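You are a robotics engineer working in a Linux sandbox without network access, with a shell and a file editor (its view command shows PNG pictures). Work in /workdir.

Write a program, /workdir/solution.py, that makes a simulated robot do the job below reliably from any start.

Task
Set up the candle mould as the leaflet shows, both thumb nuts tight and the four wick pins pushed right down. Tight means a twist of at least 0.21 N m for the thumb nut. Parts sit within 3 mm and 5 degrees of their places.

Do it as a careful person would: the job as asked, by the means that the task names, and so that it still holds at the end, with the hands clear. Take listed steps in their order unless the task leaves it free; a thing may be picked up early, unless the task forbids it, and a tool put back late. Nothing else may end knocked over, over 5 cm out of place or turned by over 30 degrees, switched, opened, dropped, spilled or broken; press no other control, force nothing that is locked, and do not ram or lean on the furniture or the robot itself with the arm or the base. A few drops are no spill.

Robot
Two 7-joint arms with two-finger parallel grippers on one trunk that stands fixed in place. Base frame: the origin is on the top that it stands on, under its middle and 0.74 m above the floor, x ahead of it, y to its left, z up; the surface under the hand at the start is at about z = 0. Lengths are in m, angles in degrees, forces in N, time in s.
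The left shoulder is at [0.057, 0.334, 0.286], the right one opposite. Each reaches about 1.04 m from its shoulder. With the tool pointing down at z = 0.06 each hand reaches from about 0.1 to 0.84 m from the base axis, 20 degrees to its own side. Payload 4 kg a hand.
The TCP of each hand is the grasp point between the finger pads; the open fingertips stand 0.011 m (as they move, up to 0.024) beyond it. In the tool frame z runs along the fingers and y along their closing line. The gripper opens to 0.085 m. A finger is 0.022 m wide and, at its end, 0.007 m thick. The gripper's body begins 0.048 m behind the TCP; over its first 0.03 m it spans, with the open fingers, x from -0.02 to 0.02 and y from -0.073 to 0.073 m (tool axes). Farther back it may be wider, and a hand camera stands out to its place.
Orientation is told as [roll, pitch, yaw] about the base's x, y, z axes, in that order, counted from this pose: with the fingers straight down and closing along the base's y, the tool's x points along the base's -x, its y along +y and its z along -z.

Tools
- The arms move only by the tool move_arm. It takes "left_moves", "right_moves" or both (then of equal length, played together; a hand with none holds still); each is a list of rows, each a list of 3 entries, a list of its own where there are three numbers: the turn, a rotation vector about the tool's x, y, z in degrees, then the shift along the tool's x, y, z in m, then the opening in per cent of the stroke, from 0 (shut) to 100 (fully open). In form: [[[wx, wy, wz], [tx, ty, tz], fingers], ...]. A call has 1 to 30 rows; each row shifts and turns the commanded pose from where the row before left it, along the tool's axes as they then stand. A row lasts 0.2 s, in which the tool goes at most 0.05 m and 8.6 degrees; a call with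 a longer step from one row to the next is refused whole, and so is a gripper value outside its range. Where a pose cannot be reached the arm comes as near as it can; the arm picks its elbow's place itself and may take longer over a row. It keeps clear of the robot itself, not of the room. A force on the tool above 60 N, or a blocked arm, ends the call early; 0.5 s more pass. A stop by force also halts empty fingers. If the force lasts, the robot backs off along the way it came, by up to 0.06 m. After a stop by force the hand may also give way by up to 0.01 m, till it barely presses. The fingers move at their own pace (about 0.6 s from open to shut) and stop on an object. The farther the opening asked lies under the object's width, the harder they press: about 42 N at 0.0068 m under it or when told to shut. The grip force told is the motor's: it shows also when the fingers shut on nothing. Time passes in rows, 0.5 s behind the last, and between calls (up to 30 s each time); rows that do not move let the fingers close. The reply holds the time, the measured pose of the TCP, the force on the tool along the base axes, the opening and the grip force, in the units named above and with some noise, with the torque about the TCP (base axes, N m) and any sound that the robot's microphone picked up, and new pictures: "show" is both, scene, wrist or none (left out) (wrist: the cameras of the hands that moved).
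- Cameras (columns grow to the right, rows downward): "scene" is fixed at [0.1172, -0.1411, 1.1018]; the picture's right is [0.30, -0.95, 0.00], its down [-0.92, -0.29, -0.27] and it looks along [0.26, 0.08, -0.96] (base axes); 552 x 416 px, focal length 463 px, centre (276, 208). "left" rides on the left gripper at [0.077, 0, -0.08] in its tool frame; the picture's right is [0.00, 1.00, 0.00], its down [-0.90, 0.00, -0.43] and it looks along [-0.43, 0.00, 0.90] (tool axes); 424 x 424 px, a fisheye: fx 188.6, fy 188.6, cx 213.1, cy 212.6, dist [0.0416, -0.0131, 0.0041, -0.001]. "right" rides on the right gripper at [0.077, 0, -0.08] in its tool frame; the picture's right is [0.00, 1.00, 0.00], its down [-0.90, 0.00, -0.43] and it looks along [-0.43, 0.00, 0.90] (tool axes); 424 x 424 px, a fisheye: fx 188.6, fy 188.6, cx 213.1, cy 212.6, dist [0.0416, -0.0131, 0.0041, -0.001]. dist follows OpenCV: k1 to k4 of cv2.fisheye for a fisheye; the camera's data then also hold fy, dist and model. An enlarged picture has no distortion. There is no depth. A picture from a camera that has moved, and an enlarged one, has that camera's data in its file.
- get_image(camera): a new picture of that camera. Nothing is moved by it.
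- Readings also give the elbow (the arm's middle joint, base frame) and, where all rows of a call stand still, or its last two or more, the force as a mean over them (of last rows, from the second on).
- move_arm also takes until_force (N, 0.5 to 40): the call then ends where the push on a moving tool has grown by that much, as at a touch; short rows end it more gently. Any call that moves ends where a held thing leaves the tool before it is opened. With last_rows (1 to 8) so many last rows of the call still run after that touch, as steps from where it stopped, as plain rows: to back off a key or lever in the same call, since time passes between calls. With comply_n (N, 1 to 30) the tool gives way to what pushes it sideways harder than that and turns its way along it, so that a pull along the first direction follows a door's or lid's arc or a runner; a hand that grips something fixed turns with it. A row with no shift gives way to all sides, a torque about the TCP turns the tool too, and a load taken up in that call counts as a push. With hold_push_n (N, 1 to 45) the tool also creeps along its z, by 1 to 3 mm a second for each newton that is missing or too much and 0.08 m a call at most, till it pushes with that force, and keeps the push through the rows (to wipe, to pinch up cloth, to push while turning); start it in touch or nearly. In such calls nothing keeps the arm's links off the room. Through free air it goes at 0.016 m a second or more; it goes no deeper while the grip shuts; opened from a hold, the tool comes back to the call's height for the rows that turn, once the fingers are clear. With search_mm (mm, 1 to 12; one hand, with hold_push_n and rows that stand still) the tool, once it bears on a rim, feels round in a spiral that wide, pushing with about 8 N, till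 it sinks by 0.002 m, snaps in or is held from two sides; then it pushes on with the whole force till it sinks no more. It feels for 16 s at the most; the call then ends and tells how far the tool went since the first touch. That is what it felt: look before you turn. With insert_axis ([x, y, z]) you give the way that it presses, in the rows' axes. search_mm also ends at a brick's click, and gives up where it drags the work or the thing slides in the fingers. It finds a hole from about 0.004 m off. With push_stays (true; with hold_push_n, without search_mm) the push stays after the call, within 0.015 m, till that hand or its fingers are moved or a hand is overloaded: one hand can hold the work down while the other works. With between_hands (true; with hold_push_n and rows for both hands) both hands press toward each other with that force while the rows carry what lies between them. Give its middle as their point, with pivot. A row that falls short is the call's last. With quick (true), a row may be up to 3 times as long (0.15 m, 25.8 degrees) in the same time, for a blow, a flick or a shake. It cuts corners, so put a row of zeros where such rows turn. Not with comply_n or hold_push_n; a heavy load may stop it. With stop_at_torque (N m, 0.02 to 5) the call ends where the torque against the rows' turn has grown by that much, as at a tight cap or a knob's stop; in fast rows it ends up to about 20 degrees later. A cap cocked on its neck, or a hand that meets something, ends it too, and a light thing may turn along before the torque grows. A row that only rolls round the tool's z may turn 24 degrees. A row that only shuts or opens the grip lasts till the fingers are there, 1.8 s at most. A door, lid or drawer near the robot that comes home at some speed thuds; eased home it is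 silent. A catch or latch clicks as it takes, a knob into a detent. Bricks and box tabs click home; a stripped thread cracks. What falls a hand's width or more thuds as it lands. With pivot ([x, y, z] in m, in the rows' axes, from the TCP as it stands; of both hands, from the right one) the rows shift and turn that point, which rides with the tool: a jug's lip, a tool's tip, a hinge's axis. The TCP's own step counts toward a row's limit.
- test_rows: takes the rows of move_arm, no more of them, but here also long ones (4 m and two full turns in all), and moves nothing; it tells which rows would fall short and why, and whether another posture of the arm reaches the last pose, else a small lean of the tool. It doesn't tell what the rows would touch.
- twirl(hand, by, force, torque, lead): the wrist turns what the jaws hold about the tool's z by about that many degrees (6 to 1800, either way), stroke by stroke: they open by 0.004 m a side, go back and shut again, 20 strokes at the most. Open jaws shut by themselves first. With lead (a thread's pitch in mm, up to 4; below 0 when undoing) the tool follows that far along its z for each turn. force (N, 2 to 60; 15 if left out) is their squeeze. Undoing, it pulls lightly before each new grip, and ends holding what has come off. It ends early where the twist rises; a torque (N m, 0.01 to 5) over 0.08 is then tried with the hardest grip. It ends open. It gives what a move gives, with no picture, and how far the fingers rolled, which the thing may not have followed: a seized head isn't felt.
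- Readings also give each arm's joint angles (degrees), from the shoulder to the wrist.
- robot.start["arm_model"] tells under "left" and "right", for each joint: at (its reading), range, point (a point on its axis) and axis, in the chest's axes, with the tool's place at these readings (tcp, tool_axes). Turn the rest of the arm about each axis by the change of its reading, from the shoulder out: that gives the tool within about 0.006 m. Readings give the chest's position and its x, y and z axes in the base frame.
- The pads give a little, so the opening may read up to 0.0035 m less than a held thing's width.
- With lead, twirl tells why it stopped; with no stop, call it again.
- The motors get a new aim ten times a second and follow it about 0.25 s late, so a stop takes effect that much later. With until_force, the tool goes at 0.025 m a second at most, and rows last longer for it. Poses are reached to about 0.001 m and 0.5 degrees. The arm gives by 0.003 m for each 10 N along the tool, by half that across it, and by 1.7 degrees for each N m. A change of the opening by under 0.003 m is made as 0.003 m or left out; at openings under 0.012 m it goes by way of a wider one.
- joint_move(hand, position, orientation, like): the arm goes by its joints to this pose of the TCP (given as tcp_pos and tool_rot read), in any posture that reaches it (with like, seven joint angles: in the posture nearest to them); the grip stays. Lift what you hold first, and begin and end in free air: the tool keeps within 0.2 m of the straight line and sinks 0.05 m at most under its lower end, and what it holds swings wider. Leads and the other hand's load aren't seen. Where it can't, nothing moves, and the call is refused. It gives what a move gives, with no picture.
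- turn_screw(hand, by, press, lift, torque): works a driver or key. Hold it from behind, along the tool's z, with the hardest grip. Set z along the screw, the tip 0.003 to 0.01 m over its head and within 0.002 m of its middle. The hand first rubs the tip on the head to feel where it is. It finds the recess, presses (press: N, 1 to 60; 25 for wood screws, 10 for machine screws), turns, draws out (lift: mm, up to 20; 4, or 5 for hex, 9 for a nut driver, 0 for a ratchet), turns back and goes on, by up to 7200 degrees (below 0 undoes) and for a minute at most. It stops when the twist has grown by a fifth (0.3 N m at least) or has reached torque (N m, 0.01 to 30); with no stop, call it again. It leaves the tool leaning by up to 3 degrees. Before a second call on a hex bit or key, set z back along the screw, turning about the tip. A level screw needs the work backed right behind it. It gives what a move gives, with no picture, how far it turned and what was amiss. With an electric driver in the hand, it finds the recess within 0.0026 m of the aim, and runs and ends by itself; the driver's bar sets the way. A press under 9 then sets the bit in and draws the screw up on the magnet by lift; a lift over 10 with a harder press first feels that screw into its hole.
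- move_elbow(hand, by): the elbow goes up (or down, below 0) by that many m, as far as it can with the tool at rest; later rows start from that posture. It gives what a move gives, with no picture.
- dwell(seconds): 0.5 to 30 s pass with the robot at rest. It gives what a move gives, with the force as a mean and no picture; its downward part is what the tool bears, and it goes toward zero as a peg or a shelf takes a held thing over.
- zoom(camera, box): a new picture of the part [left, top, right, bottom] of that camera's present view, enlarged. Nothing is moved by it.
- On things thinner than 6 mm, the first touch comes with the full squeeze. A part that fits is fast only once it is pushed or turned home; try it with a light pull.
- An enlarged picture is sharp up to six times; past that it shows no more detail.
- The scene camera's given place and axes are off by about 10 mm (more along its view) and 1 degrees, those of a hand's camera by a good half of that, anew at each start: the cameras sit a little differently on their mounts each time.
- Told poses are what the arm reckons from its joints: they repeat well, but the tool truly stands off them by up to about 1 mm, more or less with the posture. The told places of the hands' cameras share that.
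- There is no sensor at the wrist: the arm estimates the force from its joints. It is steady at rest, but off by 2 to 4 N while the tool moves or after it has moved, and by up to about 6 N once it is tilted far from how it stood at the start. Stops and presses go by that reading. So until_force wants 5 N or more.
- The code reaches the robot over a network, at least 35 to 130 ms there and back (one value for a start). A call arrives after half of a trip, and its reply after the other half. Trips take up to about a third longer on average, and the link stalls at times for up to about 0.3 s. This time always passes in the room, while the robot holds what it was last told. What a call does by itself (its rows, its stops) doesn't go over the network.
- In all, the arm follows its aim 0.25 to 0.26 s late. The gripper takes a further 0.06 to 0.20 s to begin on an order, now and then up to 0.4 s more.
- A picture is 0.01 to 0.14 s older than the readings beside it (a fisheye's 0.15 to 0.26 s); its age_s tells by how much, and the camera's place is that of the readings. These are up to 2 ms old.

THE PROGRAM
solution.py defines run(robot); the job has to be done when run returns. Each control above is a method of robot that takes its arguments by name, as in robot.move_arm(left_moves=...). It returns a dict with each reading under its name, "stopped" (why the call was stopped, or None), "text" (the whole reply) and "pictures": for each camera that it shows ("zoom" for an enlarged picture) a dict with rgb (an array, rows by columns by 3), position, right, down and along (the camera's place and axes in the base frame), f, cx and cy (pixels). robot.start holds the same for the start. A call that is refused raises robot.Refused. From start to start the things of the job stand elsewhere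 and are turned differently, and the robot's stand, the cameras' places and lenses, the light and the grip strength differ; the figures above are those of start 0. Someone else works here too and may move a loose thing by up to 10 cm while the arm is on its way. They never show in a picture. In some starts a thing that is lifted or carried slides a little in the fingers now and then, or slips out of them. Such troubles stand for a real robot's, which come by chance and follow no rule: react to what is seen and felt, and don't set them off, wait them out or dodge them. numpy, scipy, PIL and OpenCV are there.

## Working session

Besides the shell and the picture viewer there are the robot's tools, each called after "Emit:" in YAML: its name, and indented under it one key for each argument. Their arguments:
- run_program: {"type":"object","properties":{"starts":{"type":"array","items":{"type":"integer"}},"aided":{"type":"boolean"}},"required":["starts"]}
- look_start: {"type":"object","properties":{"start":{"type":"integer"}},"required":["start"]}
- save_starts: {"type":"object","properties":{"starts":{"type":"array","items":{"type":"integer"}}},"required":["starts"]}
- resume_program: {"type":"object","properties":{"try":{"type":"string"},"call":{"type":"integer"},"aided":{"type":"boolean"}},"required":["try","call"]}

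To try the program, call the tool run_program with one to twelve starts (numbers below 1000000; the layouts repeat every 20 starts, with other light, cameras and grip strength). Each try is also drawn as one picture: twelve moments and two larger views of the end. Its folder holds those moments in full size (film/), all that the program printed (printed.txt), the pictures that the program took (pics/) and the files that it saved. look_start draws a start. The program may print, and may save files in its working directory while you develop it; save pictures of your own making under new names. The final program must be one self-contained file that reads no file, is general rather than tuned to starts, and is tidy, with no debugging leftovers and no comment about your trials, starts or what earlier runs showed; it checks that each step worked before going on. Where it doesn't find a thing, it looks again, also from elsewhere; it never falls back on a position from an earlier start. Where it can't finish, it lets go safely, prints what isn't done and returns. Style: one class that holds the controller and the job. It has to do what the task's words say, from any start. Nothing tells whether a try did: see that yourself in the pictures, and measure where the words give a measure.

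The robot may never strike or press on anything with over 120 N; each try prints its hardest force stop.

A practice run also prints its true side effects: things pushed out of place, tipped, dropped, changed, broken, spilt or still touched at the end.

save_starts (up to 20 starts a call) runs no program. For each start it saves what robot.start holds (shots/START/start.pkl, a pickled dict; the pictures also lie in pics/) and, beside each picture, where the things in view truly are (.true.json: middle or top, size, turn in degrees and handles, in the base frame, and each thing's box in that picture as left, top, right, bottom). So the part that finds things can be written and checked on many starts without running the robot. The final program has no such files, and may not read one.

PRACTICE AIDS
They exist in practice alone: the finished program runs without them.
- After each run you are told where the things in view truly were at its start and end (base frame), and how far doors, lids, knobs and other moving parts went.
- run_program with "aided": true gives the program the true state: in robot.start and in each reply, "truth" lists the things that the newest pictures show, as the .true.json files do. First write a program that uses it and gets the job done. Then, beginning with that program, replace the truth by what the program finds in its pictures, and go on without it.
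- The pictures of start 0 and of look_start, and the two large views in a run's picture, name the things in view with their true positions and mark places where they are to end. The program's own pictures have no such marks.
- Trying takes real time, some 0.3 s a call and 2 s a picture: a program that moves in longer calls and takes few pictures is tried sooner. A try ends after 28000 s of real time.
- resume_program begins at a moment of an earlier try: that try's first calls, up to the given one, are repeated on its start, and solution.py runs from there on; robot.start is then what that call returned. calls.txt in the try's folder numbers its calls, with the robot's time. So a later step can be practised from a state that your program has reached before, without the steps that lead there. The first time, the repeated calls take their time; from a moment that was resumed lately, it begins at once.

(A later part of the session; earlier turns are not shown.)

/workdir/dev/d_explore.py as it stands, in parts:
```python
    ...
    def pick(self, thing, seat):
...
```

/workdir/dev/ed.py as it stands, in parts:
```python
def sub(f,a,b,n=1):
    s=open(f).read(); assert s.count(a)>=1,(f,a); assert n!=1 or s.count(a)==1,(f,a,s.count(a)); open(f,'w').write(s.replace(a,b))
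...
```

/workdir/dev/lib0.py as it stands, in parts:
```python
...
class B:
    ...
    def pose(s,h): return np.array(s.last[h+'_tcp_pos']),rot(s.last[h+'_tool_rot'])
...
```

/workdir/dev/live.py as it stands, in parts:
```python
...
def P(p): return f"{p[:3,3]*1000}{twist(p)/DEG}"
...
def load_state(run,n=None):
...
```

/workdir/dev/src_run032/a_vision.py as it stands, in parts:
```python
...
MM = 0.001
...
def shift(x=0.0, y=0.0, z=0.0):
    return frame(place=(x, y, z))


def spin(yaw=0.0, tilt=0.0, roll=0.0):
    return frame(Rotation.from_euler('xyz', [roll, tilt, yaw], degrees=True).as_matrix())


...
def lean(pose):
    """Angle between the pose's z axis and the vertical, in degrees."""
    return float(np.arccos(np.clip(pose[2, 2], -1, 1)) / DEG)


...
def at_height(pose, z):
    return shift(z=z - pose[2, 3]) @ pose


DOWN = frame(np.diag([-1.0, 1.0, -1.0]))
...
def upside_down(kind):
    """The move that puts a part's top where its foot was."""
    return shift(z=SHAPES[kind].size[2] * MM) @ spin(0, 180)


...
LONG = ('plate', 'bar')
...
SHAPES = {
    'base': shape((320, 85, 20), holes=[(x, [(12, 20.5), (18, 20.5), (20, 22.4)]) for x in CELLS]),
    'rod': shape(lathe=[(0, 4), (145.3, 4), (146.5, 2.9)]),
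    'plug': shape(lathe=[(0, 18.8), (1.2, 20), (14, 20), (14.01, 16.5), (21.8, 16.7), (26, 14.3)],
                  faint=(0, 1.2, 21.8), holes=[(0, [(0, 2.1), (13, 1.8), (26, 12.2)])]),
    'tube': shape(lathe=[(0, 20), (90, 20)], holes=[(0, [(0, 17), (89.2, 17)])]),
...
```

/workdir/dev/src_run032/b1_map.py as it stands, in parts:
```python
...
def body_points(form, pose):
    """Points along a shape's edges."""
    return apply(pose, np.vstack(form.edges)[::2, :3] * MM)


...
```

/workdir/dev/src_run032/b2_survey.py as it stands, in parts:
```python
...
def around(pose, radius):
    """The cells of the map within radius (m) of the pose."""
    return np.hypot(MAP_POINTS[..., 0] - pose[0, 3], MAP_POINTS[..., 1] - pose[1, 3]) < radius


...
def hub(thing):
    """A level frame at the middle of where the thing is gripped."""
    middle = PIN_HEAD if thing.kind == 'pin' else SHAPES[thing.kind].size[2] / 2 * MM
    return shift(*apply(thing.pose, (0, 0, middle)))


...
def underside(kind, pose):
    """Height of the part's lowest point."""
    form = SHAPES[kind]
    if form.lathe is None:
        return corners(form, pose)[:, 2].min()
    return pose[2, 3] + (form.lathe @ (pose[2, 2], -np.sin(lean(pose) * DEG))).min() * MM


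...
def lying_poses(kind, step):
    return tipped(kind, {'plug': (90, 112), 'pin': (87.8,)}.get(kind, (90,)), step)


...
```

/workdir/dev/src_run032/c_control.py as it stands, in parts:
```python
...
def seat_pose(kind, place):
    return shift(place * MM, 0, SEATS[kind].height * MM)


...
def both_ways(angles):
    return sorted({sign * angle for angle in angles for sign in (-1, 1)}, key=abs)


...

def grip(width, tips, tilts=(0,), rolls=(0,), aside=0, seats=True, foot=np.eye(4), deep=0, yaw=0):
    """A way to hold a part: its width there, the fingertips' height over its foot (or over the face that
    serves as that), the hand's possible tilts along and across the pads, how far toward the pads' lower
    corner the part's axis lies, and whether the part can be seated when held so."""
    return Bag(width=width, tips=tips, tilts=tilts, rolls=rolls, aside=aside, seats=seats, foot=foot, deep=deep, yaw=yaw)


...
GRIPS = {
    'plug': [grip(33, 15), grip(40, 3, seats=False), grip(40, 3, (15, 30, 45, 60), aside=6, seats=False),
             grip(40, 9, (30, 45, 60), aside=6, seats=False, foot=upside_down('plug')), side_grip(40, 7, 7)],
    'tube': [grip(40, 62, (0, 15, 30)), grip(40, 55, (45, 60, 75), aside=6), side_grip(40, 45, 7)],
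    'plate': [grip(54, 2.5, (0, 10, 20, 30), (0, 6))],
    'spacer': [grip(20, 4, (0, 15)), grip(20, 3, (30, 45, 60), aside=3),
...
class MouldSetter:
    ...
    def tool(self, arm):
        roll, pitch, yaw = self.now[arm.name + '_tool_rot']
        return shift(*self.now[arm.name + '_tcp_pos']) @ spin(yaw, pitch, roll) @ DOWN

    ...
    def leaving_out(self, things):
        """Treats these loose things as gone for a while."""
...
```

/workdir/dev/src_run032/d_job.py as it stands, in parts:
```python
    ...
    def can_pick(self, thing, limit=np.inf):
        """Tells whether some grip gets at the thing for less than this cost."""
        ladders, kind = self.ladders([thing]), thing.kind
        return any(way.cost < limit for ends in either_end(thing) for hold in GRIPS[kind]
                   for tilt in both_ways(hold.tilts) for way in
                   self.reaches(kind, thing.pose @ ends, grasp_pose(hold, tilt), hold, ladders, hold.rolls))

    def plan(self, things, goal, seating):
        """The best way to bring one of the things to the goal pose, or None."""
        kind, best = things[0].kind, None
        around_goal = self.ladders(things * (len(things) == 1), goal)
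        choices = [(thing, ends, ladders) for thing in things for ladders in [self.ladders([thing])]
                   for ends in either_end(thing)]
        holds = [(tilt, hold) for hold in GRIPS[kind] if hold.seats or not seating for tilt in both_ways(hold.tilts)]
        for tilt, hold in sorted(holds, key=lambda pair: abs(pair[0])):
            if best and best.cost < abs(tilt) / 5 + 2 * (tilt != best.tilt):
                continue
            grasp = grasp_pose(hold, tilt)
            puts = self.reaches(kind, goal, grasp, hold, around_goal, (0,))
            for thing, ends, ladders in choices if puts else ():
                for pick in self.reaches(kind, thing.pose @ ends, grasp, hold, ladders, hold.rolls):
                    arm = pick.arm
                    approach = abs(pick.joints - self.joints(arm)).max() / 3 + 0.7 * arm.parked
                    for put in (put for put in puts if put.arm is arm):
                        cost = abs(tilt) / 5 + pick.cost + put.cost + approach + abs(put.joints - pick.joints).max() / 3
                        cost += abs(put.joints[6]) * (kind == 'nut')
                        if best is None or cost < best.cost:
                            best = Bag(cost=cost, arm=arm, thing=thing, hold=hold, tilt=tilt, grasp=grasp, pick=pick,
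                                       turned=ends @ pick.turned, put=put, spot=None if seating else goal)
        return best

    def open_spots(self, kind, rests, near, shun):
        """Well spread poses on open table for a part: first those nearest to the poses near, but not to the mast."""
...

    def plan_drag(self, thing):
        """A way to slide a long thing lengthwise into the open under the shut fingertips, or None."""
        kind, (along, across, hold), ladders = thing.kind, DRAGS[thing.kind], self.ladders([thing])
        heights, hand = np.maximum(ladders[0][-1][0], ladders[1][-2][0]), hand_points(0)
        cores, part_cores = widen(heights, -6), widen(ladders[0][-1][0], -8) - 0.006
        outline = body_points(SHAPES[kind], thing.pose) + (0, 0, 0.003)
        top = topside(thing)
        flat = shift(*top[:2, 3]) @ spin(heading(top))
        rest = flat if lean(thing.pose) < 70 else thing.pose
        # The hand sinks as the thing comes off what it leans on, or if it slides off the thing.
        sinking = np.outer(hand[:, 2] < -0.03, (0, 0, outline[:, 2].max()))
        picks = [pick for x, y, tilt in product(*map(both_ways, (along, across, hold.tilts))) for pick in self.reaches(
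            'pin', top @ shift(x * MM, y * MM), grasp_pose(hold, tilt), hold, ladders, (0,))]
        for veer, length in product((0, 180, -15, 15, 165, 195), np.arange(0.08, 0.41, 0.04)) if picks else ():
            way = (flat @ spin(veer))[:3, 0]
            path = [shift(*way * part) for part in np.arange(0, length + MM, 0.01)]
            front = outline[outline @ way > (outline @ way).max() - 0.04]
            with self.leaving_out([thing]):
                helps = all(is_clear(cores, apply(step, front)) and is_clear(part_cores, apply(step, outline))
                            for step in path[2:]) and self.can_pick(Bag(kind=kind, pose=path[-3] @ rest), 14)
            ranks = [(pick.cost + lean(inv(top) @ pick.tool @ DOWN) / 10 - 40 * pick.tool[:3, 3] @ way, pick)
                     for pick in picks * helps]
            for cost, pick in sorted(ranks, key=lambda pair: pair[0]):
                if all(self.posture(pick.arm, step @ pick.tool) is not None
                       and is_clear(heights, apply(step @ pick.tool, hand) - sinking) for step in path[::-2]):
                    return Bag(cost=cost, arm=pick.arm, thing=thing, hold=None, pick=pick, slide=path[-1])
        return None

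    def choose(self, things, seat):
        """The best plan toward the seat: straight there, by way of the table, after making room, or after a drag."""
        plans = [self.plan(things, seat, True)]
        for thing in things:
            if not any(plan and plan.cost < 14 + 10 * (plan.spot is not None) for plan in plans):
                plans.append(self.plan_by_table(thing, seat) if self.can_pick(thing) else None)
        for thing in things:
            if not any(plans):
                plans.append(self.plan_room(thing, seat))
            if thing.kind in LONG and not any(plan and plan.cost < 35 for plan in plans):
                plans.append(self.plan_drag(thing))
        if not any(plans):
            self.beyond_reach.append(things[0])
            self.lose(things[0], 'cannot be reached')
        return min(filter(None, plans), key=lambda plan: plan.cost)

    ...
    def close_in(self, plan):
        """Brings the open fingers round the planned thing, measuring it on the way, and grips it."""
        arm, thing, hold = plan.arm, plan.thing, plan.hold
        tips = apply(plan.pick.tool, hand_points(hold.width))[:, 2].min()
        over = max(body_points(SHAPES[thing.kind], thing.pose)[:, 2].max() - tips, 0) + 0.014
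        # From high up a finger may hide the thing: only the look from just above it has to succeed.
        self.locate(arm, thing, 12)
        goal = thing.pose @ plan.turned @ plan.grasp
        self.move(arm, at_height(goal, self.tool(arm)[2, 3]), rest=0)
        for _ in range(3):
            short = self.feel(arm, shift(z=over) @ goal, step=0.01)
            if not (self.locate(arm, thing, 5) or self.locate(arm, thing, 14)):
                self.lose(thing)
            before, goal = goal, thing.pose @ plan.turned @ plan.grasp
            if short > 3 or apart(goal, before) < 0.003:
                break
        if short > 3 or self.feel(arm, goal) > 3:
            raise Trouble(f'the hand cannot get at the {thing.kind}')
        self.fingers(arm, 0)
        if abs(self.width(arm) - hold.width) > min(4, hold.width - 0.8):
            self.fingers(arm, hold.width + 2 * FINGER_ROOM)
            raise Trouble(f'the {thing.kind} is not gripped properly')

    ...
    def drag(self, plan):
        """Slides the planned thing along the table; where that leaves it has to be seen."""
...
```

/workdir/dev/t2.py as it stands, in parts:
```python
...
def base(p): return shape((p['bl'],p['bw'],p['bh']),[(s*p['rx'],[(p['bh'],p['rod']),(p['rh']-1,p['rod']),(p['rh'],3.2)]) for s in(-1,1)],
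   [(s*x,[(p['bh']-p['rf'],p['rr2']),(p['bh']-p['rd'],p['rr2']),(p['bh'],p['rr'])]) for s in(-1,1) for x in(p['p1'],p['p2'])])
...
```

View /workdir/v/a.png

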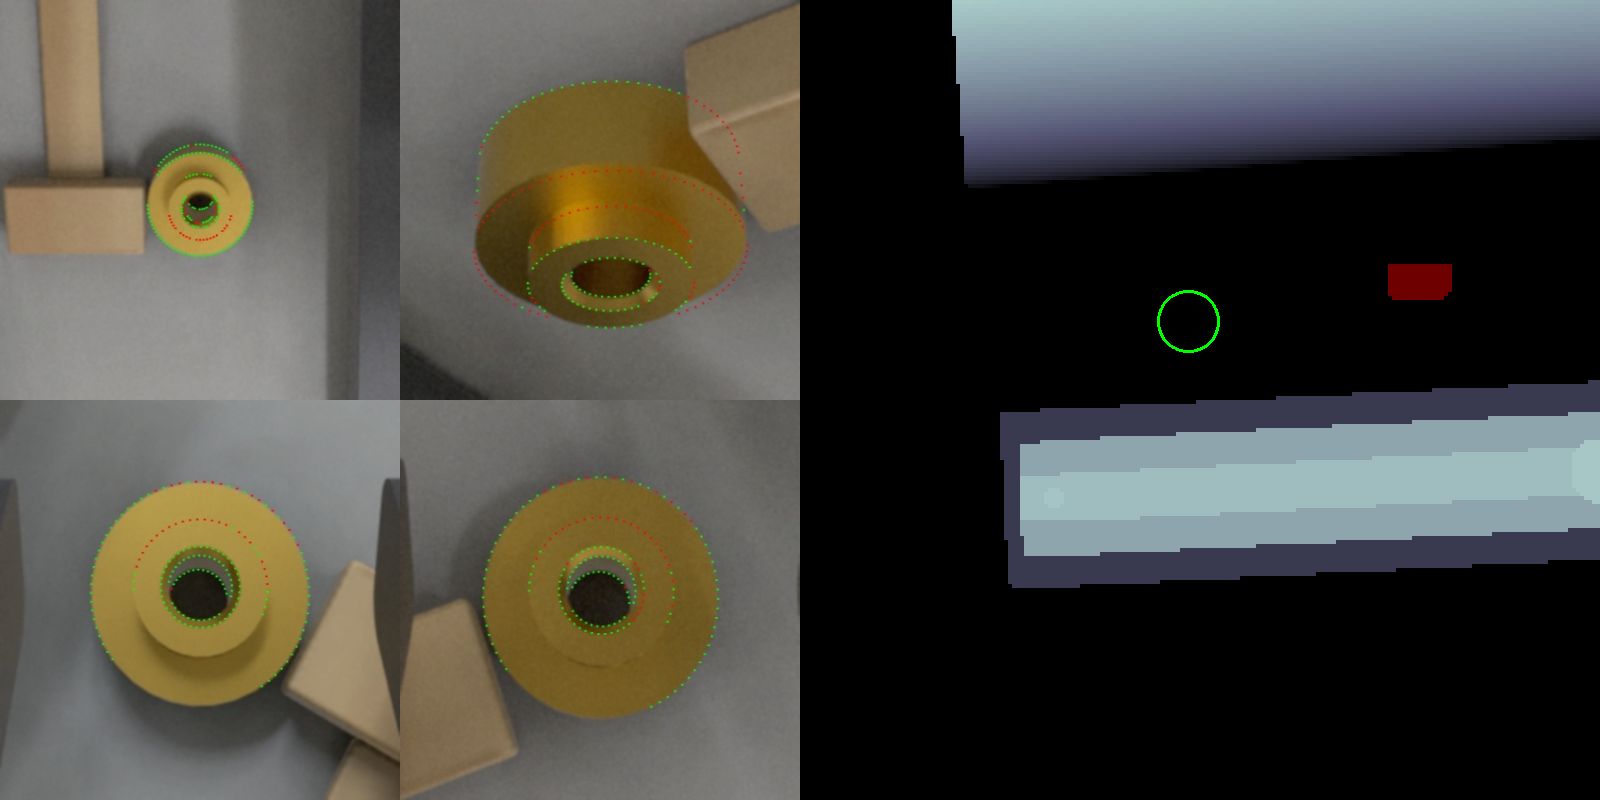

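```bash
cd /workdir && sed -n 130,454p src/c_control.py
```

```text
            reply = getattr(self.robot, control)(**arguments)
        except self.robot.Refused as refusal:
            raise Trouble(f'{control} was refused: {refusal}') from None
        self.now.update(reply)
        return reply

    def tool(self, arm):
        roll, pitch, yaw = self.now[arm.name + '_tool_rot']
        return shift(*self.now[arm.name + '_tcp_pos']) @ spin(yaw, pitch, roll) @ DOWN

    def width(self, arm):
        return self.now[arm.name + '_width'] / MM

    def joints(self, arm):
        return np.radians(self.now[arm.name + '_joint angles'])

    # -------------------------------------------------------- kinematics

    def describe_arm(self, name, side):
        model, lens = self.now['arm_model'][name], self.now['pictures'][name]
        arm = Bag(name=name, side=side, parked=False, held=None, plan=None, opening=85.0,
                  lens=Bag(f=lens['f'], centre=np.array([lens['cx'], lens['cy']]) - 0.5, dist=lens['dist']),
                  at=np.radians(model['at']), limits=np.radians(model['range']),
                  points=np.array(model['point']) + self.now['chest position'],
                  axes=unit(np.array(model['axis'])))
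        arm.cross = np.cross(np.eye(3), arm.axes[:, None])
        arm.tool = self.tool(arm)
        arm.mount = inv(arm.tool) @ camera_pose(lens)
        return arm

    @staticmethod
    def forward(arm, joints):
        """The tool's pose, and a point on each joint's axis with that axis."""
        angles = (joints - arm.at)[:, None, None]
        turns = np.eye(3) + np.sin(angles) * arm.cross + (1 - np.cos(angles)) * arm.cross @ arm.cross
        rotation, place = np.eye(3), np.zeros(3)
        points, axes = np.zeros((7, 3)), np.zeros((7, 3))
        for k in range(7):
            points[k], axes[k] = rotation @ arm.points[k] + place, rotation @ arm.axes[k]
            rotation = rotation @ turns[k]
            place = points[k] - rotation @ arm.points[k]
        return frame(rotation, place) @ arm.tool, points, axes

    def posture(self, arm, pose):
        """Elbow-up joint angles for the pose, or None where it isn't well within reach."""
        def angle(start, end, axis):
            return np.arctan2(np.cross(start, end) @ axis, start @ end)

        upper, fore = 0.421, 0.314
        wrist = apply(pose, (0, 0, -WRIST))
        aim = wrist - arm.points[1]
        if not 0.255 < norm(aim) < 0.722:
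            return None
        for _ in range(3):
            reach = min(norm(aim), upper + fore - MM)
            rise = np.arccos((upper ** 2 + reach ** 2 - fore ** 2) / (2 * upper * reach))
            bend = np.arccos((reach ** 2 - upper ** 2 - fore ** 2) / (2 * upper * fore))
            joints = np.array([np.arctan2(aim[1], aim[0]) * arm.axes[0, 2],
                               np.arccos(unit(aim)[2]) - rise, 0, bend, 0, 0, 0])
            straight, points, axes = self.forward(arm, joints)
            aim = aim + wrist - apply(straight, (0, 0, -WRIST))
        hinge = unit(np.cross(straight[:3, 2], pose[:3, 2]))
        joints[4:6] = angle(axes[5], hinge, axes[4]), angle(straight[:3, 2], pose[:3, 2], hinge)
        bent, _, axes = self.forward(arm, joints)
        joints[6] = angle(bent[:3, 0], pose[:3, 0], axes[6])
        spare = np.array([10, 5, 0, 2, 60, 3, 8]) * DEG
        free = ((joints > arm.limits[:, 0] + spare) & (joints < arm.limits[:, 1] - spare)).all()
        return joints if free and mast_gap(points[3], pose) > 0.1 else None

    # ---------------------------------------------------------- the room

    def assembly(self, further=0):
        """The shapes of the mould as far as it is built, or so many steps further, in the base's frame."""
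        return group('base') + [(SHAPES[kind], seat_pose(kind, place)) for kind, place in STEPS[:len(self.built) + further]]

    def stages(self):
        """What the mould may look like, since a part that was let go on it may or may not be there."""
        return [self.assembly()] + [self.assembly(1)] * bool(self.placed and not self.busy_arm())

    def scene(self):
        """Every known part that rests somewhere, with its pose."""
        parts = bodies(self.loose)
        if self.base is not None:
            parts += [(form, self.base @ place) for form, place in self.assembly()]
        return parts

    @contextmanager
    def leaving_out(self, things):
        """Treats these loose things as gone for a while."""
        loose = self.loose
        self.loose = [thing for thing in loose if all(thing is not other for other in things)]
        try:
            yield
        finally:
            self.loose = loose

    def stand(self):
        """Outlines of the robot's own mast and of the feet of its arms."""
        def post(x, y, radius, top):
            return np.vstack([circle(x, z, radius)[::4, :3] for z in (0, top)]) * MM + (0, y * MM, 0)

        feet = [post(*arm.points[0, :2] / MM, 50, 350) for arm in self.arms]
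        block = corners(shape((174, 50, 111)), shift(-0.013))
        return feet + [block, post(0, 0, 50, 35), post(-5, 0, 20, 900), post(-65, 0, 45, 900)]

    def height_map(self, goal=None):
        """Heights of all measured things, but for the rod that a part is to go on at the goal."""
        heights = np.zeros(MAP_SIZE, np.float32)
        parts = [(form, pose) for form, pose in self.scene()
                 if goal is None or form is not SHAPES['rod'] or apart(pose, goal) > MM]
        for points in self.stand() + [body_points(form, pose) for form, pose in parts]:
            raise_map(heights, points, points[:, 2].max())
        if self.leaflet is not None:
            back, side, _ = np.moveaxis(apply(inv(self.leaflet), MAP_POINTS) / MM, 2, 0)
            # Farther to the right, the leaflets of other kits may lean along the same line.
            leaning = (abs(side) < 214) | (side < -400)
            heights = np.maximum(heights, leaning * np.clip((back + 3) * 1.85, 0, 272) * MM)
        if self.wall is not None:
            heights[apply(inv(self.wall), MAP_POINTS)[..., 0] > -0.015] = 2.0
        return heights.astype(np.float32)

    @staticmethod
    def hover(pose, hang=0.0):
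        """The pose lifted till the fingers, or a load that hangs so far below, pass over the parts."""
        return at_height(pose, max(pose[2, 3] + 0.03, SAFE_HEIGHT + max(hang, 0.025)))

    def way_is_free(self, arm, start, end, points, heights):
        """Tells whether the points, which ride on the tool, pass over the heights in a joint move."""
        pose, chain, _ = self.forward(arm, start)
        least_gap, way = min(0.085, mast_gap(chain[3], pose) - 0.01), np.linspace(start, end, 34)[1:-1]
        for joints in way.reshape(4, 8, 7).swapaxes(0, 1).reshape(-1, 7)[::-1]:
            pose, chain, _ = self.forward(arm, joints)
            if not is_clear(heights, apply(pose, points)) or mast_gap(chain[3], pose) < least_gap:
                return False
        return True

    def route(self, arm, goal, detour):
        """The fewest postures by way of which the arm gets freely to the goal; a detour has one at least."""
        start, end = self.joints(arm), self.posture(arm, goal)
        if end is None:
            raise Trouble(f'a pose is out of reach of the {arm.name} arm')
        stops = []
        for (out, height), part in product(STOPS, (0.5, 0, 1, 0.25, 0.75)):
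            stops.append(self.posture(arm, shift(arm.points[1, 0] + out, arm.points[1, 1], height) @ spin(180) @ DOWN))
            stops[-1][[0, 6]] = (start + part * (end - start))[[0, 6]]
        lifts = [self.posture(arm, shift(z=rise) @ pose) for rise in (0.06, 0.12) for pose in (self.tool(arm), goal)]
        stops += [joints for joints in lifts if joints is not None]
        stops.sort(key=lambda joints: np.random.rand() if detour else norm(joints - start) + norm(joints - end))
        heights, points = self.height_map(), hand_points(self.width(arm))[::3]
        if arm.held:
            points = np.vstack([points, body_points(SHAPES[arm.held.kind], arm.held.in_hand)])
        for margin, clutter_margin in ((14, 14), (4, 4), (2, -16), (-6, -40)):
            grown = np.maximum(widen(heights, margin), widen(self.clutter, clutter_margin))
            unreached, routes = dict(enumerate(stops)), [[start]]
            for route in routes:
                if len(route) > detour and self.way_is_free(arm, route[-1], end, points, grown):
                    return route[1:] + [end]
                for k, joints in list(unreached.items()):
                    if self.way_is_free(arm, route[-1], joints, points, grown):
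                        routes.append(route + [unreached.pop(k)])
        raise Trouble(f'there is no free way for the {arm.name} arm')

    # ------------------------------------------------------------ motion

    def check_grip(self, arm):
        """Notes where the held part has gone if it has slipped out: perhaps on to its seat."""
        thing, tool = arm.held, self.tool(arm)
        if thing and (self.width(arm) < max(thing.width - 6, 0.8) or 'left the tool' in (self.now['stopped'] or '')):
            arm.held = None
            if arm.plan.spot is None and apart(tool, arm.plan.put.tool) < 0.04:
                self.placed = thing.kind
            self.lost.append((thing.kind, shift(*tool[:2, 3], 0.012)))
            raise Trouble(f'the {thing.kind} has slipped out')

    def send(self, arm, rows, **options):
        """Plays rows of turn and shift; returns why they were stopped, or None."""
        rows = [[np.degrees(turning).tolist(), list(map(float, way)), arm.opening / 0.85]
                for turning, way in rows]
        for first in range(0, len(rows), 30):
            reply = self.call('move_arm', **{arm.name + '_moves': rows[first:first + 30]}, **options)
            self.check_grip(arm)
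            if 'blocked' in (reply['stopped'] or ''):
                raise Trouble(f'the {arm.name} arm is blocked')
            if reply['stopped']:
                return reply['stopped']
        return None

    def move(self, arm, goal, step=0.04, rest=2, **options):
        """Goes straight to the goal, reckoned from the measured pose, and lets the arm settle."""
        change = inv(self.tool(arm)) @ goal
        turning = twist(change)
        count = int(max(norm(change[:3, 3]) / step, norm(turning) / 0.13)) + 1
        rows = [(turning / count, turn(-turning * k / count) @ change[:3, 3] / count) for k in range(count)]
        return self.send(arm, rows + [STILL] * rest, **options)

    def feel(self, arm, goal, force=9, step=0.005):
        """Goes slowly toward the goal and stops at a touch; returns how far it stays short (mm)."""
        self.move(arm, goal, step, until_force=force)
        return norm(self.tool(arm)[:3, 3] - goal[:3, 3]) / MM

    def fingers(self, arm, opening):
        arm.opening = float(np.clip(opening, 0, 85))
        self.send(arm, [STILL])

    def glide(self, arm, end, goal=None, halvings=3):
        """Moves the joints evenly to the end posture, in pieces where the robot wants that; tells if it could."""
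        start = self.joints(arm)
        poses = np.array([self.forward(arm, joints)[0] for joints in np.linspace(start, end, 15)])
        path, goal = poses[:, :3, 3], poses[-1] if goal is None else goal
        bulge = norm(path - np.linspace(path[0], path[-1], 15), axis=1).max()
        if bulge < 0.16 and path[:, 2].min() > path[[0, -1], 2].min() - 0.04:
            orientation = Rotation.from_matrix((goal @ DOWN)[:3, :3]).as_euler('xyz', degrees=True)
            with suppress(self.robot.Refused):
                self.now.update(self.robot.joint_move(hand=arm.name, position=goal[:3, 3].tolist(),
                                                      orientation=orientation.tolist(), like=np.degrees(end).tolist()))
                arm.parked = False
                self.check_grip(arm)
                if self.now['stopped']:
                    raise Trouble(f'the {arm.name} arm was stopped on its way')
                return True
        return halvings > 0 and self.glide(arm, (start + end) / 2, None, halvings - 1) \
            and self.glide(arm, end, goal, halvings - 1)

    def swing(self, arm, goal):
        """Goes by the joints to a pose in free air."""
        for detour in (False, True):
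            *stops, end = self.route(arm, goal, detour)
            if all(self.glide(arm, joints) for joints in stops) and self.glide(arm, end, goal):
                return self.call('dwell', seconds=0.5)
        raise Trouble(f'the {arm.name} arm refuses the way')

    def park(self, arm):
        """Turns the arm aside, along the wall and high above the table; where it can't, draws it in."""
        shoulder = shift(*arm.points[1, :2], 0.42)
        aside = frame(self.bench[:3, :3]) @ shift(y=0.26 * arm.side)
        for place in () if arm.parked else (aside, shift(0.15, 0, 0.01), shift(0.1, -0.12 * arm.side, 0.01)):
            with suppress(Trouble):
                self.swing(arm, shoulder @ place @ spin(180) @ DOWN)
                arm.parked = place is aside
                return

    def travel(self, arm, goal):
        self.park(self.arms[arm is self.arms[0]])
        self.swing(arm, goal)

    def go_over(self, spot, views=()):
        """Brings an open hand upright over this spot, for a view unlike the given ones; returns its arm."""
        heights, options = widen(np.maximum(self.height_map(), self.clutter), 12), []
        for arm, yaw, tilt in product(self.arms, range(0, 360, 30), (0, -20, -40)):
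            pose = self.hover(shift(*spot[:2, 3]) @ spin(yaw, tilt) @ DOWN)
            low, high = self.posture(arm, shift(z=-0.04) @ pose), self.posture(arm, pose)
            if low is not None and high is not None and is_clear(heights, apply(pose, hand_points(85))):
                cost = abs(high - self.joints(arm)).max() + abs(high[6]) + arm.parked - tilt
                cost += sum(max(0, 0.12 - apart(pose @ arm.mount, view.pose)) * 200 for view in views)
                options.append((cost, arm, pose))
        if not options:
            raise Trouble('no hand can get over a place')
        _, arm, pose = min(options, key=lambda option: option[0])
        self.travel(arm, pose)
        self.fingers(arm, 85)
        return arm

    def rise(self, arm):
        """Lifts the hand straight up to where it can travel."""
        here = self.tool(arm)
        hang = here[2, 3] - underside(arm.held.kind, here @ arm.held.in_hand) if arm.held else 0
        if here[2, 3] < SAFE_HEIGHT + max(hang, 0.025) - 0.005:
            self.move(arm, shift(z=0.02) @ here, step=0.01, rest=0)
            self.move(arm, self.hover(here, hang), step=0.03, rest=0)

    # ----------------------------------------------------------- looking

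    def view(self, arm, box=None):
        """The hand camera's whole picture, or an enlarged one of the box."""
        if box is None:
            picture = self.robot.get_image(camera=arm.name)['pictures'][arm.name]
        else:
            picture = self.robot.zoom(camera=arm.name, box=box)['pictures']['zoom']
        view = make_view(picture, self.tool(arm) @ arm.mount)
        view.tool, view.boxes = self.tool(arm), finger_boxes(self.width(arm))
        view.dist = arm.lens.dist if box is None else None
        return view

    def zoom(self, arm, points, pad):
        """An enlarged picture of the points and of pad (m) round them."""
        points = np.atleast_2d(points)
        eye = Bag(pose=self.tool(arm) @ arm.mount, **vars(arm.lens))
        pixels = project(eye, points)
        border = pad * eye.f / norm(points - eye.pose[:3, 3], axis=1).min()
        limit = 0.9 * eye.centre.min()
        low = np.clip(pixels.min(0) - border, eye.centre - limit, eye.centre + limit)
        high = np.clip(pixels.max(0) + border, eye.centre - limit, eye.centre + limit)
        half = np.clip((high - low).max() / 2, 30, 150)
        middle = np.clip((low + high) / 2, eye.centre - limit + half, eye.centre + limit - half)
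        return self.view(arm, np.rint([*(middle - half), *(middle + half)]).astype(int).tolist())

    def calibrate(self, arm):
        """Finds how the camera really sits on the hand from its views of the finger pads; tells if it did."""
        shots = []
        for opening in (85, 51):
            self.fingers(arm, opening)
            self.call('dwell', seconds=0.5)
            pads = finger_pads(self.width(arm))
            points = body_points(pads, np.eye(4))
            for side in (-1, 1):
                view = self.zoom(arm, apply(self.tool(arm), points[points[:, 1] * side > 0]), 0.011)
                view.boxes = None
                shots.append((view, pads))
        self.fingers(arm, 85)

        def sights(offset):
            return [sight(view, [(pads, view.tool @ offset)], view.tool @ offset) for view, pads in shots]

        rough = search(sights(np.eye(4)), np.array([16, 16, 28, 0, 0, 0]) * UNITS, np.array([1, 1, 2, 1, 1, 1]) * UNITS)
        fits = []
        for seam in (0, -1.55, 1.55):
            offset = rough @ shift(y=seam * MM)
            for _ in range(2):
                found = fit(sights(offset), np.array([8, 8, 12, 0.7, 0.7, 0.7]) * UNITS, offset)
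                offset = offset @ found.change
            fits.append((found.match, offset))
        match, offset = max(fits, key=lambda pair: pair[0])
        if match > 0.6:
            arm.mount = inv(offset) @ arm.mount
        return match > 0.8
```

```bash
cd /workdir && cat dev/ed.py; cat dev/x_slip.py; grep -n "^def \|^[A-Z_]* = " src/a_vision.py src/b1_map.py src/b2_survey.py | cut -c1-150; grep -n -A12 "^def hub\|^def underside\|^def leeway\|^def lying_poses" src/*.py | cut -d- -f3- | head -70
```

```text
def sub(f,a,b,n=1):
    s=open(f).read(); assert s.count(a)>=1,(f,a); assert n!=1 or s.count(a)==1,(f,a,s.count(a)); open(f,'w').write(s.replace(a,b))
A,C,D,B='src/a_vision.py','src/c_control.py','src/d_job.py','src/b2_survey.py'
# forced slips at random moments, no nut twirling
START=int(os.getcwd().split('start')[-1]); MAXREAL[0]=3000; TRIES=7; MAXSEEK[0]=16
_rng=np.random.default_rng(START); _S=[]; _due=[None]; _n={}
def _some(p,n): return (int(_rng.integers(1,n+1)),)*int(_rng.random()<p)
DROPS={'plug':_some(.2,4),'tube':_some(.4,4),'plate':(1,)*(START%2),'spacer':_some(.6,2),'bar':(1,2),'nut':(1,int(_rng.integers(3,6))),'pin':_some(.4,4)}
_ci=MouldSetter.close_in
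def _close_in(s,plan):
    _ci(s,plan); k=plan.thing.kind; _n[k]=_n.get(k,0)+1
    _due[0]=s.now['time_s']+_rng.uniform(1.5,15) if _n[k] in DROPS[k] else None
MouldSetter.close_in=_close_in
def _tr(r,k):
    x=[r.get_image(camera=c) for c in ('scene',)]
    log('TRUTH',[(t['name'][-5:],np.round(np.array(t.get('centre'))*1000).tolist(),t.get('yaw'),t.get('tilt')) for y in x for t in y.get('truth',[]) if k in t['name'] or t.get('tilt',0) and t.get('tilt',0)>10])
    cv2.imwrite(f'drop{_count[0]:04d}_{k}.jpg',x[0]['pictures']['scene']['rgb'][:,:,::-1])
class _Slip(_Spy):
    def __getattr__(p,k):
        g=_Spy.__getattr__(p,k)
        if k not in('move_arm','joint_move'): return g
        def h(**kw):
            s=_S[0]; a=s.busy_arm(); raw=_Spy(p._r)
            if not a or _due[0] is None or (kw.get('hand')!=a.name and a.name+'_moves' not in kw): return g(**kw)
            key=a.name+'_moves'; wide=min(100,(a.held.width+12)/.85)
            dur=3.5 if k=='joint_move' else len(kw[key])*.2
            f=max(0,(_due[0]-s.now['time_s'])/dur)
            if f>=1: return g(**kw)
            _due[0]=None
            if k=='joint_move':
                j0=s.joints(a); j1=np.radians(kw['like']); j=j0+(j1-j0)*f; pose=s.forward(a,j)[0]
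                try: s.now.update(raw.joint_move(hand=a.name,position=pose[:3,3].tolist(),orientation=Rotation.from_matrix((pose@DOWN)[:3,:3]).as_euler('xyz',degrees=True).tolist(),like=np.degrees(j).tolist()))
                except p._r.Refused: pass
                d=(s.forward(a,j+(j1-j0)*.06)[0]-pose)[:3,3]*(1,1,0); way=s.tool(a)[:3,:3].T@d*min(1,.018/(norm(d)+1e-9))
                rows=[[[0,0,0],way.tolist(),0 if i<1 else wide] for i in range(4)]
            else:
                n=int(f*len(kw[key])); rows=[r[:2]+[r[2] if i<n else wide] for i,r in enumerate(kw[key][:n+3])]
            raw.move_arm(**{key:rows}); raw.move_arm(**{key:[[[0,0,0],[0,0,0],wide]]}); r=raw.dwell(seconds=2)
            s.now.update(r); a.opening=wide*.85
            log('DROPPED',a.held.kind,s.tool(a)[:3,3]*1000,'to seat',round(apart(s.tool(a),a.plan.put.tool)*1000)); _tr(raw,a.held.kind)
            return dict(r,stopped='the held thing left the tool')
        return h
def _tighten(s,arm,seat): pass
MouldSetter.tighten=_tighten
MouldSetter.twirl=lambda s,arm,by,torque=0:s.fingers(arm,42)
def job(s):
    _S.append(s); s.robot=_Slip(s.robot._r); time.sleep(200*(START%3==0)); log('DROPS',DROPS)
    s.survey()
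    for kind,place in STEPS:
        if (kind,place)==('tube',CELLS[0]):
            with suppress(Trouble): s.persist(s.look_ahead)
        try: s.persist(s.install,kind,place)
        except Trouble as t:
            print('FAILED',kind,t); log('FAILED',kind,t)
            if kind not in('nut','pin') or s.busy_arm(): break
            s.built.append((kind,place)); s.placed=None; s.lost=[]
src/a_vision.py:18:MM = 0.001
src/a_vision.py:19:DEG = np.pi / 180
src/a_vision.py:20:UNITS = np.repeat([MM, DEG], 3)
src/a_vision.py:25:def turn(vector):
src/a_vision.py:29:def twist(rotation):
src/a_vision.py:33:def frame(rotation=np.eye(3), place=(0, 0, 0)):
src/a_vision.py:39:def shift(x=0.0, y=0.0, z=0.0):
src/a_vision.py:43:def spin(yaw=0.0, tilt=0.0, roll=0.0):
src/a_vision.py:47:def apply(pose, points):
src/a_vision.py:51:def unit(vectors):
src/a_vision.py:55:def lean(pose):
src/a_vision.py:60:def heading(pose):
src/a_vision.py:65:def apart(one, other):
src/a_vision.py:70:def at_height(pose, z):
src/a_vision.py:74:DOWN = frame(np.diag([-1.0, 1.0, -1.0]))
src/a_vision.py:79:def segment(start, end):
src/a_vision.py:87:def circle(x, z, radius):
src/a_vision.py:93:def shape(box=None, lathe=None, holes=(), lines=(), faint=()):
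src/a_vision.py:116:def corners(form, pose):
src/a_vision.py:121:def upside_down(kind):
src/a_vision.py:126:def solid(form, points):
src/a_vision.py:137:def pierce(bounds, pose, points, eye):
src/a_vision.py:149:def hides(form, pose, points, eye):
src/a_vision.py:157:def silhouette(form, eye):
src/a_vision.py:175:CELLS = (-90, -30, 30, 90)
src/a_vision.py:176:RODS = (-137.5, 137.5)
src/a_vision.py:177:LONG = ('plate', 'bar')
src/a_vision.py:178:REVERSIBLE = ('tube', 'spacer')
src/a_vision.py:179:PIN_HEAD = 0.1455
src/a_vision.py:180:SHAPES = {
src/a_vision.py:198:def fingertip(width):
src/a_vision.py:203:def finger_pads(width):
src/a_vision.py:216:def finger_boxes(width):
src/a_vision.py:230:def hand_points(width):
src/a_vision.py:247:def camera_pose(picture):
src/a_vision.py:252:def make_view(picture, pose):
src/a_vision.py:261:def project(view, points):
src/a_vision.py:270:def sample(image, pixels):
src/a_vision.py:277:def in_sight(view, points, screens=()):
src/a_vision.py:289:def sight(view, parts, pivot, screens=()):
src/a_vision.py:314:def edge_pixels(seen, change):
src/a_vision.py:326:def find_edges(view, pixels, normal, reach):
src/a_vision.py:344:def edge_field(view, blur):
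src/a_vision.py:352:def search(sights, spans, steps):
src/a_vision.py:368:def fit(sights, sigmas, offset=np.eye(4), reaches=(1.5, 1.0, 0.6, 0.6)):
src/a_vision.py:395:def measure(views, parts, pivot, sigmas, spans=None, screens=()):
src/a_vision.py:415:def pin_swing(views, head):
src/b1_map.py:8:def map_cells(points):
src/b1_map.py:14:def raise_map(heights, points, top):
src/b1_map.py:24:def body_points(form, pose):
src/b1_map.py:29:def widen(heights, margin):
src/b1_map.py:36:def is_clear(heights, points):
src/b2_survey.py:8:LOOKS = {
src/b2_survey.py:18:LEAST_TINTS = {'plug': 0.12, 'spacer': 0.13, 'nut': 0.1, 'pin': 0.56}
src/b2_survey.py:19:MAP_POINTS = np.dstack([*(np.indices(MAP_SIZE) * MAP_STEP + MAP_CORNER[:, None, None]), np.zeros(MAP_SIZE)])
src/b2_survey.py:20:BALL = unit(np.delete(np.indices((3, 3, 3)).reshape(3, -1).T - 1.0, 13, axis=0))
src/b2_survey.py:23:def fill_outline(mask, pixels):
src/b2_survey.py:27:def map_pixels(view):
src/b2_survey.py:32:def around(pose, radius):
src/b2_survey.py:37:def tints(rgb):
src/b2_survey.py:46:def make_chart(whole, tiles, limbs):
src/b2_survey.py:68:def raised(chart, image, height):
src/b2_survey.py:75:def on_chart(chart, points):
src/b2_survey.py:81:def past_outlines(chart, outlines):
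src/b2_survey.py:89:def coloured(chart):
src/b2_survey.py:93:def round_candidates(charts, kind):
src/b2_survey.py:117:def long_candidates(charts, kind):
src/b2_survey.py:146:def group(kind):
src/b2_survey.py:152:def hub(thing):
src/b2_survey.py:158:def bodies(things):
src/b2_survey.py:162:def underside(kind, pose):
src/b2_survey.py:170:def above_table(kind, pose):
src/b2_survey.py:175:def confirm(charts, thing, parts, screens):
src/b2_survey.py:202:def overlaps(thing, other):
src/b2_survey.py:208:def in_rack(pin, pins):
src/b2_survey.py:213:def find_things(charts, kind, count, known=()):
src/b2_survey.py:229:def tipped(kind, slopes, step):
src/b2_survey.py:236:def lying_poses(kind, step):
src/b2_survey.py:240:def resting_poses(kind, step):
src/b2_survey.py:245:def is_racked(thing):
src/b2_survey.py:249:def leeway(thing):
src/b2_survey.py:255:def has_colour(view, thing):
src/b2_survey.py:262:def identify(view, kind, place, floor, screens):
src/b2_survey.py:289:def settle(views, thing, screens):
src/b2_survey.py:303:def triangulate(views, thing, screens):
src/b2_survey.py:321:def fit_roll(views, thing, screens):
src/b2_survey.py:333:def topside(thing):
src/b2_survey.py:340:def blob_places(charts, kind, blobs):
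src/b2_survey.py:351:def thin_lines(charts, outlines):
src/b2_survey.py:372:def fallen_pins(charts, outlines):
src/b2_survey.py:387:LEAFLET = shape(lines=[((0, -211, 0), (0, 211, 0)), ((145, -211, 268), (145, 211, 268))]
src/b2_survey.py:389:WALL = shape(lines=[((0, -900, 0), (0, 700, 0))])
src/b2_survey.py:392:def fit_leaflet(charts, pose, spans):
src/b2_survey.py:396:def find_furniture(charts, pins):
src/b2_survey.py:413:def clutter_heights(charts, outlines):
src/b2_survey.py:152:def hub(thing):
    """A level frame at the middle of where the thing is gripped."""
    middle = PIN_HEAD if thing.kind == 'pin' else SHAPES[thing.kind].size[2] / 2 * MM
    return shift(*apply(thing.pose, (0, 0, middle)))


def bodies(things):
    return [(form, thing.pose @ place) for thing in things for form, place in group(thing.kind)]


src/b2_survey.py:162:def underside(kind, pose):
    """Height of the part's lowest point."""
    form = SHAPES[kind]
    if form.lathe is None:
        return corners(form, pose)[:, 2].min()
    return pose[2, 3] + (form.lathe @ (pose[2, 2], -np.sin(lean(pose) * DEG))).min() * MM


def above_table(kind, pose):
    """The part's pose, lifted if it reaches into the table."""
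    return shift(z=max(0, -underside(kind, pose))) @ pose



src/b2_survey.py:236:def lying_poses(kind, step):
    return tipped(kind, {'plug': (90, 112), 'pin': (87.8,)}.get(kind, (90,)), step)


def resting_poses(kind, step):
    """The poses in which a turned part stays on the bare table."""
    return [np.eye(4)] * (kind != 'pin') + [upside_down(kind)] * (kind in ('plug', 'nut')) + lying_poses(kind, step)


def is_racked(thing):
    return thing.kind == 'pin' and not thing.askew and lean(thing.pose) < 20


src/b2_survey.py:249:def leeway(thing):
    """By how much a turned part's height (mm), its two tilts and its turn may differ from what is known."""
    tilt = 8 if thing.askew else 2 if is_racked(thing) else 0.1
    return 5 if thing.askew else 0.3, tilt, tilt, 0.01 + 8 * np.sin(lean(thing.pose) * DEG)


def has_colour(view, thing):
    """Tells whether the view shows the part's colour where the part should be."""
    look, centre = LOOKS[thing.kind], hub(thing)[:3, 3]
    rgb = sample(view.rgb, project(view, centre + BALL * 0.6 * look.face[1] * MM)) / (np.median(view.rgb, (0, 1)) + 1)
    return np.median(tints(rgb)[look.colour]) > LEAST_TINTS.get(thing.kind, -np.inf)
```

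```bash
cd /workdir && python - <<'E'
exec(open('dev/ed.py').read())
sub(D,'''    def plan(self, things, goal, seating):
        """The best way to bring one of the things to the goal pose, or None."""''','''    def plan(self, things, goal, seating, grips=()):
        """The best way to bring one of the things to the goal pose, with its usual grips or with these, or None."""''')
sub(D,'''        holds = [(tilt, hold) for hold in GRIPS[kind] if hold.seats or not seating for tilt in both_ways(hold.tilts)]''',
'''        holds = [(tilt, hold) for hold in grips or GRIPS[kind] if hold.seats or not seating
                 for tilt in both_ways(hold.tilts)]''')
sub(D,'''    def plan_drag(self, thing):''','''    def plan_shift(self, thing, seat):
        """A way to carry a small fallen thing into the open as it lies, gripped from any side that is free, or None."""
        kind, foot = thing.kind, at_height(hub(thing), underside(thing.kind, thing.pose))
        lie = inv(foot) @ thing.pose
        girth = 2 * norm(body_points(SHAPES[kind], lie)[:, :2], axis=1).max() / MM
        hold = grip(girth, 4, (0, 15, 30), seats=False, give=24)
        for spot in self.open_spots(kind, [lie], (seat, foot), [thing])[:15] if girth < 60 and lean(lie) > 20 else ():
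            with self.leaving_out([thing]):
                plan = self.can_pick(Bag(kind=kind, pose=spot), 1) \\
                    and self.plan([Bag(kind=kind, pose=foot)], spot @ inv(lie), False, [hold])
            if plan:
                plan.spot = plan.spot @ plan.put.turned @ inv(plan.turned) @ lie
                plan.grasp = inv(lie) @ plan.turned @ plan.grasp
                plan.turned = plan.put.turned = np.eye(4)
                plan.thing, plan.cost = thing, plan.cost + 28
                return plan
        return None

    def plan_drag(self, thing):''')
sub(D,'''        """The best plan toward the seat: straight there, by way of the table, after making room, or after a drag."""''',
'''        """The best plan toward the seat: straight there, by way of the table, after making room, or out into the open."""''')
sub(D,'''            if thing.kind in LONG and not any(plan and plan.cost < 35 for plan in plans):
                plans.append(self.plan_drag(thing))''','''            if not any(plan and plan.cost < 35 for plan in plans):
                plans.append(self.plan_drag(thing) if thing.kind in LONG else self.plan_shift(thing, seat))''')
sub(D,'''> min(4, hold.width - 0.8):''','''> min(hold.give, hold.width - 0.8):''')
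sub(C,'''def grip(width, tips, tilts=(0,), rolls=(0,), aside=0, seats=True, foot=np.eye(4), deep=0, yaw=0):
    """A way to hold a part: its width there, the fingertips' height over its foot (or over the face that
    serves as that), the hand's possible tilts along and across the pads, how far toward the pads' lower
    corner the part's axis lies, and whether the part can be seated when held so."""
    return Bag(width=width, tips=tips, tilts=tilts, rolls=rolls, aside=aside, seats=seats, foot=foot, deep=deep, yaw=yaw)''',
'''def grip(width, tips, tilts=(0,), rolls=(0,), aside=0, seats=True, foot=np.eye(4), deep=0, yaw=0, give=4):
    """A way to hold a part: its width there (give or take so much), the fingertips' height over its foot (or
    over the face that serves as that), the hand's possible tilts along and across the pads, how far toward
    the pads' lower corner the part's axis lies, and whether the part can be seated when held so."""
    return Bag(width=width, tips=tips, tilts=tilts, rolls=rolls, aside=aside, seats=seats, foot=foot, deep=deep,
               yaw=yaw, give=give)''')
E
grep -n "triangulate nut #1713\|triangulate nut #[0-9]* True" runs/032_start303/log.txt | head; ls runs/032_start303/t1713.pkl; ls runs/032_start304 | grep state | tail -8
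cat > /tmp/t_shift.py <<'E'
exec(open('/workdir/dev/live.py').read())
def show(p): return p and f"{p.arm.name} cost {p.cost:.1f} pick {p.pick.cost:.1f} put {p.put.cost:.1f} w{p.hold.width:.0f} tilt {p.tilt} tool {P(p.pick.tool@DOWN)} spot {p.spot is not None and P(p.spot)} lean {p.spot is not None and lean(p.spot)}"
def test(run,n,kind,pose,place):
    s=load_state(run,n); s.lost=[]
    for a in s.arms: a.held=None
    s.loose=[t for t in s.loose if t.kind!=kind]
    th=Bag(kind=kind,pose=pose,askew=False); s.loose.append(th); s.clutter[around(hub(th),0.025)]=0
    seat=s.base@seat_pose(kind,place)
    t=time.process_time(); print(run,'can_pick',s.can_pick(th),'base',P(s.base),'leaflet',P(s.leaflet))
    p=s.plan_shift(th,seat); print('  shift',show(p),round(time.process_time()-t))
    if p:
        print('  check',np.abs(th.pose@p.turned@p.grasp-p.pick.tool).max(),np.abs(p.spot@p.put.turned@p.grasp-p.put.tool).max())
        th.pose=p.spot; t=time.process_time()
        try: print('  onward',show(s.choose([th],seat)),round(time.process_time()-t))
        except Trouble as e: print('  ',e)
test('032_start310',575,'nut',shift(.439,.106)@upside_down('nut'),-137.5)
test('032_start304',1141,'nut',shift(.241,-.217)@upside_down('nut'),137.5)
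for yaw in (0,30,60,90,135):
    p=spin(yaw)@lying_poses('nut',90)[0]; p=shift(.483,-.138)@shift(*-hub(Bag(kind='nut',pose=p))[:2,3])@p
    test('032_start303',910,'nut',p,137.5)
E
python /tmp/t_shift.py
```

```text
1306:    fit triangulate nut #1713 [-0. -0.  0.][-0. -0.  0.] m0.66 n54
1307:    fit triangulate nut #1713 [-0.2 -0.6 -5.4][-0.2 -2.3  0.4] m0.53 n162
1308:    fit triangulate nut #1713 [ 0.1 -0.1 -0.2][ 0. -0. -0.] m0.50 n175
1309:    fit triangulate nut #1713 [-0.  0.  0.][ 0. -0.  0.] m0.51 n177
1310:    fit triangulate nut #1713 [0.4 0.5 1.2][-0.   0.3  0. ] m0.53 n58
1314:    triangulate nut #1713 True [ 483.4 -138.4   15.2] lean 90
runs/032_start303/t1713.pkl
state0929.pkl
state1022.pkl
state1141.pkl
state1145.pkl
state1353.pkl
state1571.pkl
state1789.pkl
state1829.pkl
032_start310 can_pick True base [356.8  35.2  -0. ][-0.  -0.  92.9] leaflet [524.5   2.8  -0. ][0.  0.  4.6]
  shift left cost 33.3 pick 1.0 put 0.0 w30 tilt -15 tool [443.7 102.1  29.8][ 18.3  -6.7 139. ] spot [ 346.2 -205.    16. ][ -92.7 -154.3   -0. ] lean 179.99970436862344 1
  check 0.0 1.1102230246251565e-16
  onward left cost 28.6 pick 0.0 put 0.0 w30 tilt 0 tool [ 346.2 -205.    27.7][  0.   0. 100.] spot [ 187.7 -159.5   16. ][ -81.7 -160.4   -0. ] lean 179.9994101764842 36
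032_start304 can_pick True base [275.   22.4   0.2][-0.  -0.  80.5] leaflet [445.2 -33.1   0. ][-0.   0.  -3.9]
  shift left cost 33.2 pick 0.0 put 0.0 w30 tilt -15 tool [ 237.1 -221.7   29.8][  6.5 -14.   49.7] spot [293.3 259.9  16. ][163.1 -76.1  -0. ] lean 179.9997713336591 1
  check 0.0 2.220446049250313e-16
  onward right cost 32.1 pick 0.0 put 0.0 w30 tilt 15 tool [287.2 260.9  29.8][-22.2   1.9 168.6] spot [453.3 259.7  16. ][179.3  15.5  -0. ] lean 179.99960383982813 16
032_start303 can_pick False base [395.7 -78.5  -0.3][ 0.  -0.  92.1] leaflet [ 527.4 -119.6   -0. ][-0.   0.   0.2]
  shift right cost 37.8 pick 5.0 put 0.0 w34 tilt 15 tool [ 487.6 -141.9   29.4][  5.2  14.4 -39.8] spot [443.7 178.5  15. ][ 70.6  68.4 -70.6] lean 89.99985051575543 1
  check 3.469446951953614e-18 1.1102230246251565e-16
  onward left cost 26.0 pick 0.0 put 0.0 w30 tilt 45 tool [444.  189.1  27.5][-35.9 -34.8 -86.6] spot [363.5 173.   15. ][-126.4    2.   126.4] lean 89.99983720113626 37
032_start303 can_pick False base [395.7 -78.5  -0.3][ 0.  -0.  92.1] leaflet [ 527.4 -119.6   -0. ][-0.   0.   0.2]
  shift right cost 39.0 pick 5.0 put 0.0 w34 tilt 15 tool [ 487.6 -141.9   29.4][  5.2  14.4 -39.8] spot [322.5 142.3  15. ][ 70.6  68.4 -70.6] lean 89.99985051575543 1
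  check 1.1102230246251565e-16 1.1102230246251565e-16
  onward left cost 26.3 pick 0.0 put 0.0 w30 tilt 45 tool [322.9 152.8  27.5][-35.9 -34.8 -86.6] spot [403.5 171.8  15. ][-126.4    2.   126.4] lean 89.99983720113626 40
032_start303 can_pick True base [395.7 -78.5  -0.3][ 0.  -0.  92.1] leaflet [ 527.4 -119.6   -0. ][-0.   0.   0.2]
  shift right cost 39.0 pick 5.0 put 0.0 w34 tilt 15 tool [ 487.6 -141.9   29.4][  5.2  14.4 -39.8] spot [318.5 141.3  15. ][ 48.1  80.4 -48.1] lean 89.9999519422786 1
  check 5.551115123125783e-17 1.1102230246251565e-16
  onward right cost 28.8 pick 0.0 put 0.0 w30 tilt 60 tool [312.3 146.4  32.3][ -7.4 -32.3 -62.8] spot [403.5 171.8  15. ][-126.4    2.   126.4] lean 89.99983720113626 39
032_start303 can_pick True base [395.7 -78.5  -0.3][ 0.  -0.  92.1] leaflet [ 527.4 -119.6   -0. ][-0.   0.   0.2]
  shift right cost 39.0 pick 5.0 put 0.0 w34 tilt 15 tool [ 487.6 -141.9   29.4][  5.2  14.4 -39.8] spot [315.5 138.5  15. ][ 24.9  87.5 -24.9] lean 90.00006624582942 1
  check 5.551115123125783e-17 1.1102230246251565e-16
  onward right cost 29.0 pick 0.0 put 0.0 w30 tilt 60 tool [307.6 139.8  32.3][  1.2 -31.9 -33.6] spot [403.5 171.8  15. ][-126.4    2.   126.4] lean 89.99983720113626 39
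032_start303 can_pick True base [395.7 -78.5  -0.3][ 0.  -0.  92.1] leaflet [ 527.4 -119.6   -0. ][-0.   0.   0.2]
  shift right cost 39.0 pick 5.0 put 0.0 w34 tilt 15 tool [ 487.6 -141.9   29.4][  5.2  14.4 -39.8] spot [314.5 132.5  15. ][-10.4  89.6  10.4] lean 90.00019594099639 1
  check 1.1102230246251565e-16 1.1102230246251565e-16
  onward left cost 20.7 pick 7.0 put 0.0 w30 tilt -30 tool [341.8 138.9  21.7][-6.9 59.7 12. ] spot [324.8 214.3   0. ][-0.   0.  -1.8] lean 0.0002210152675677151 4
```

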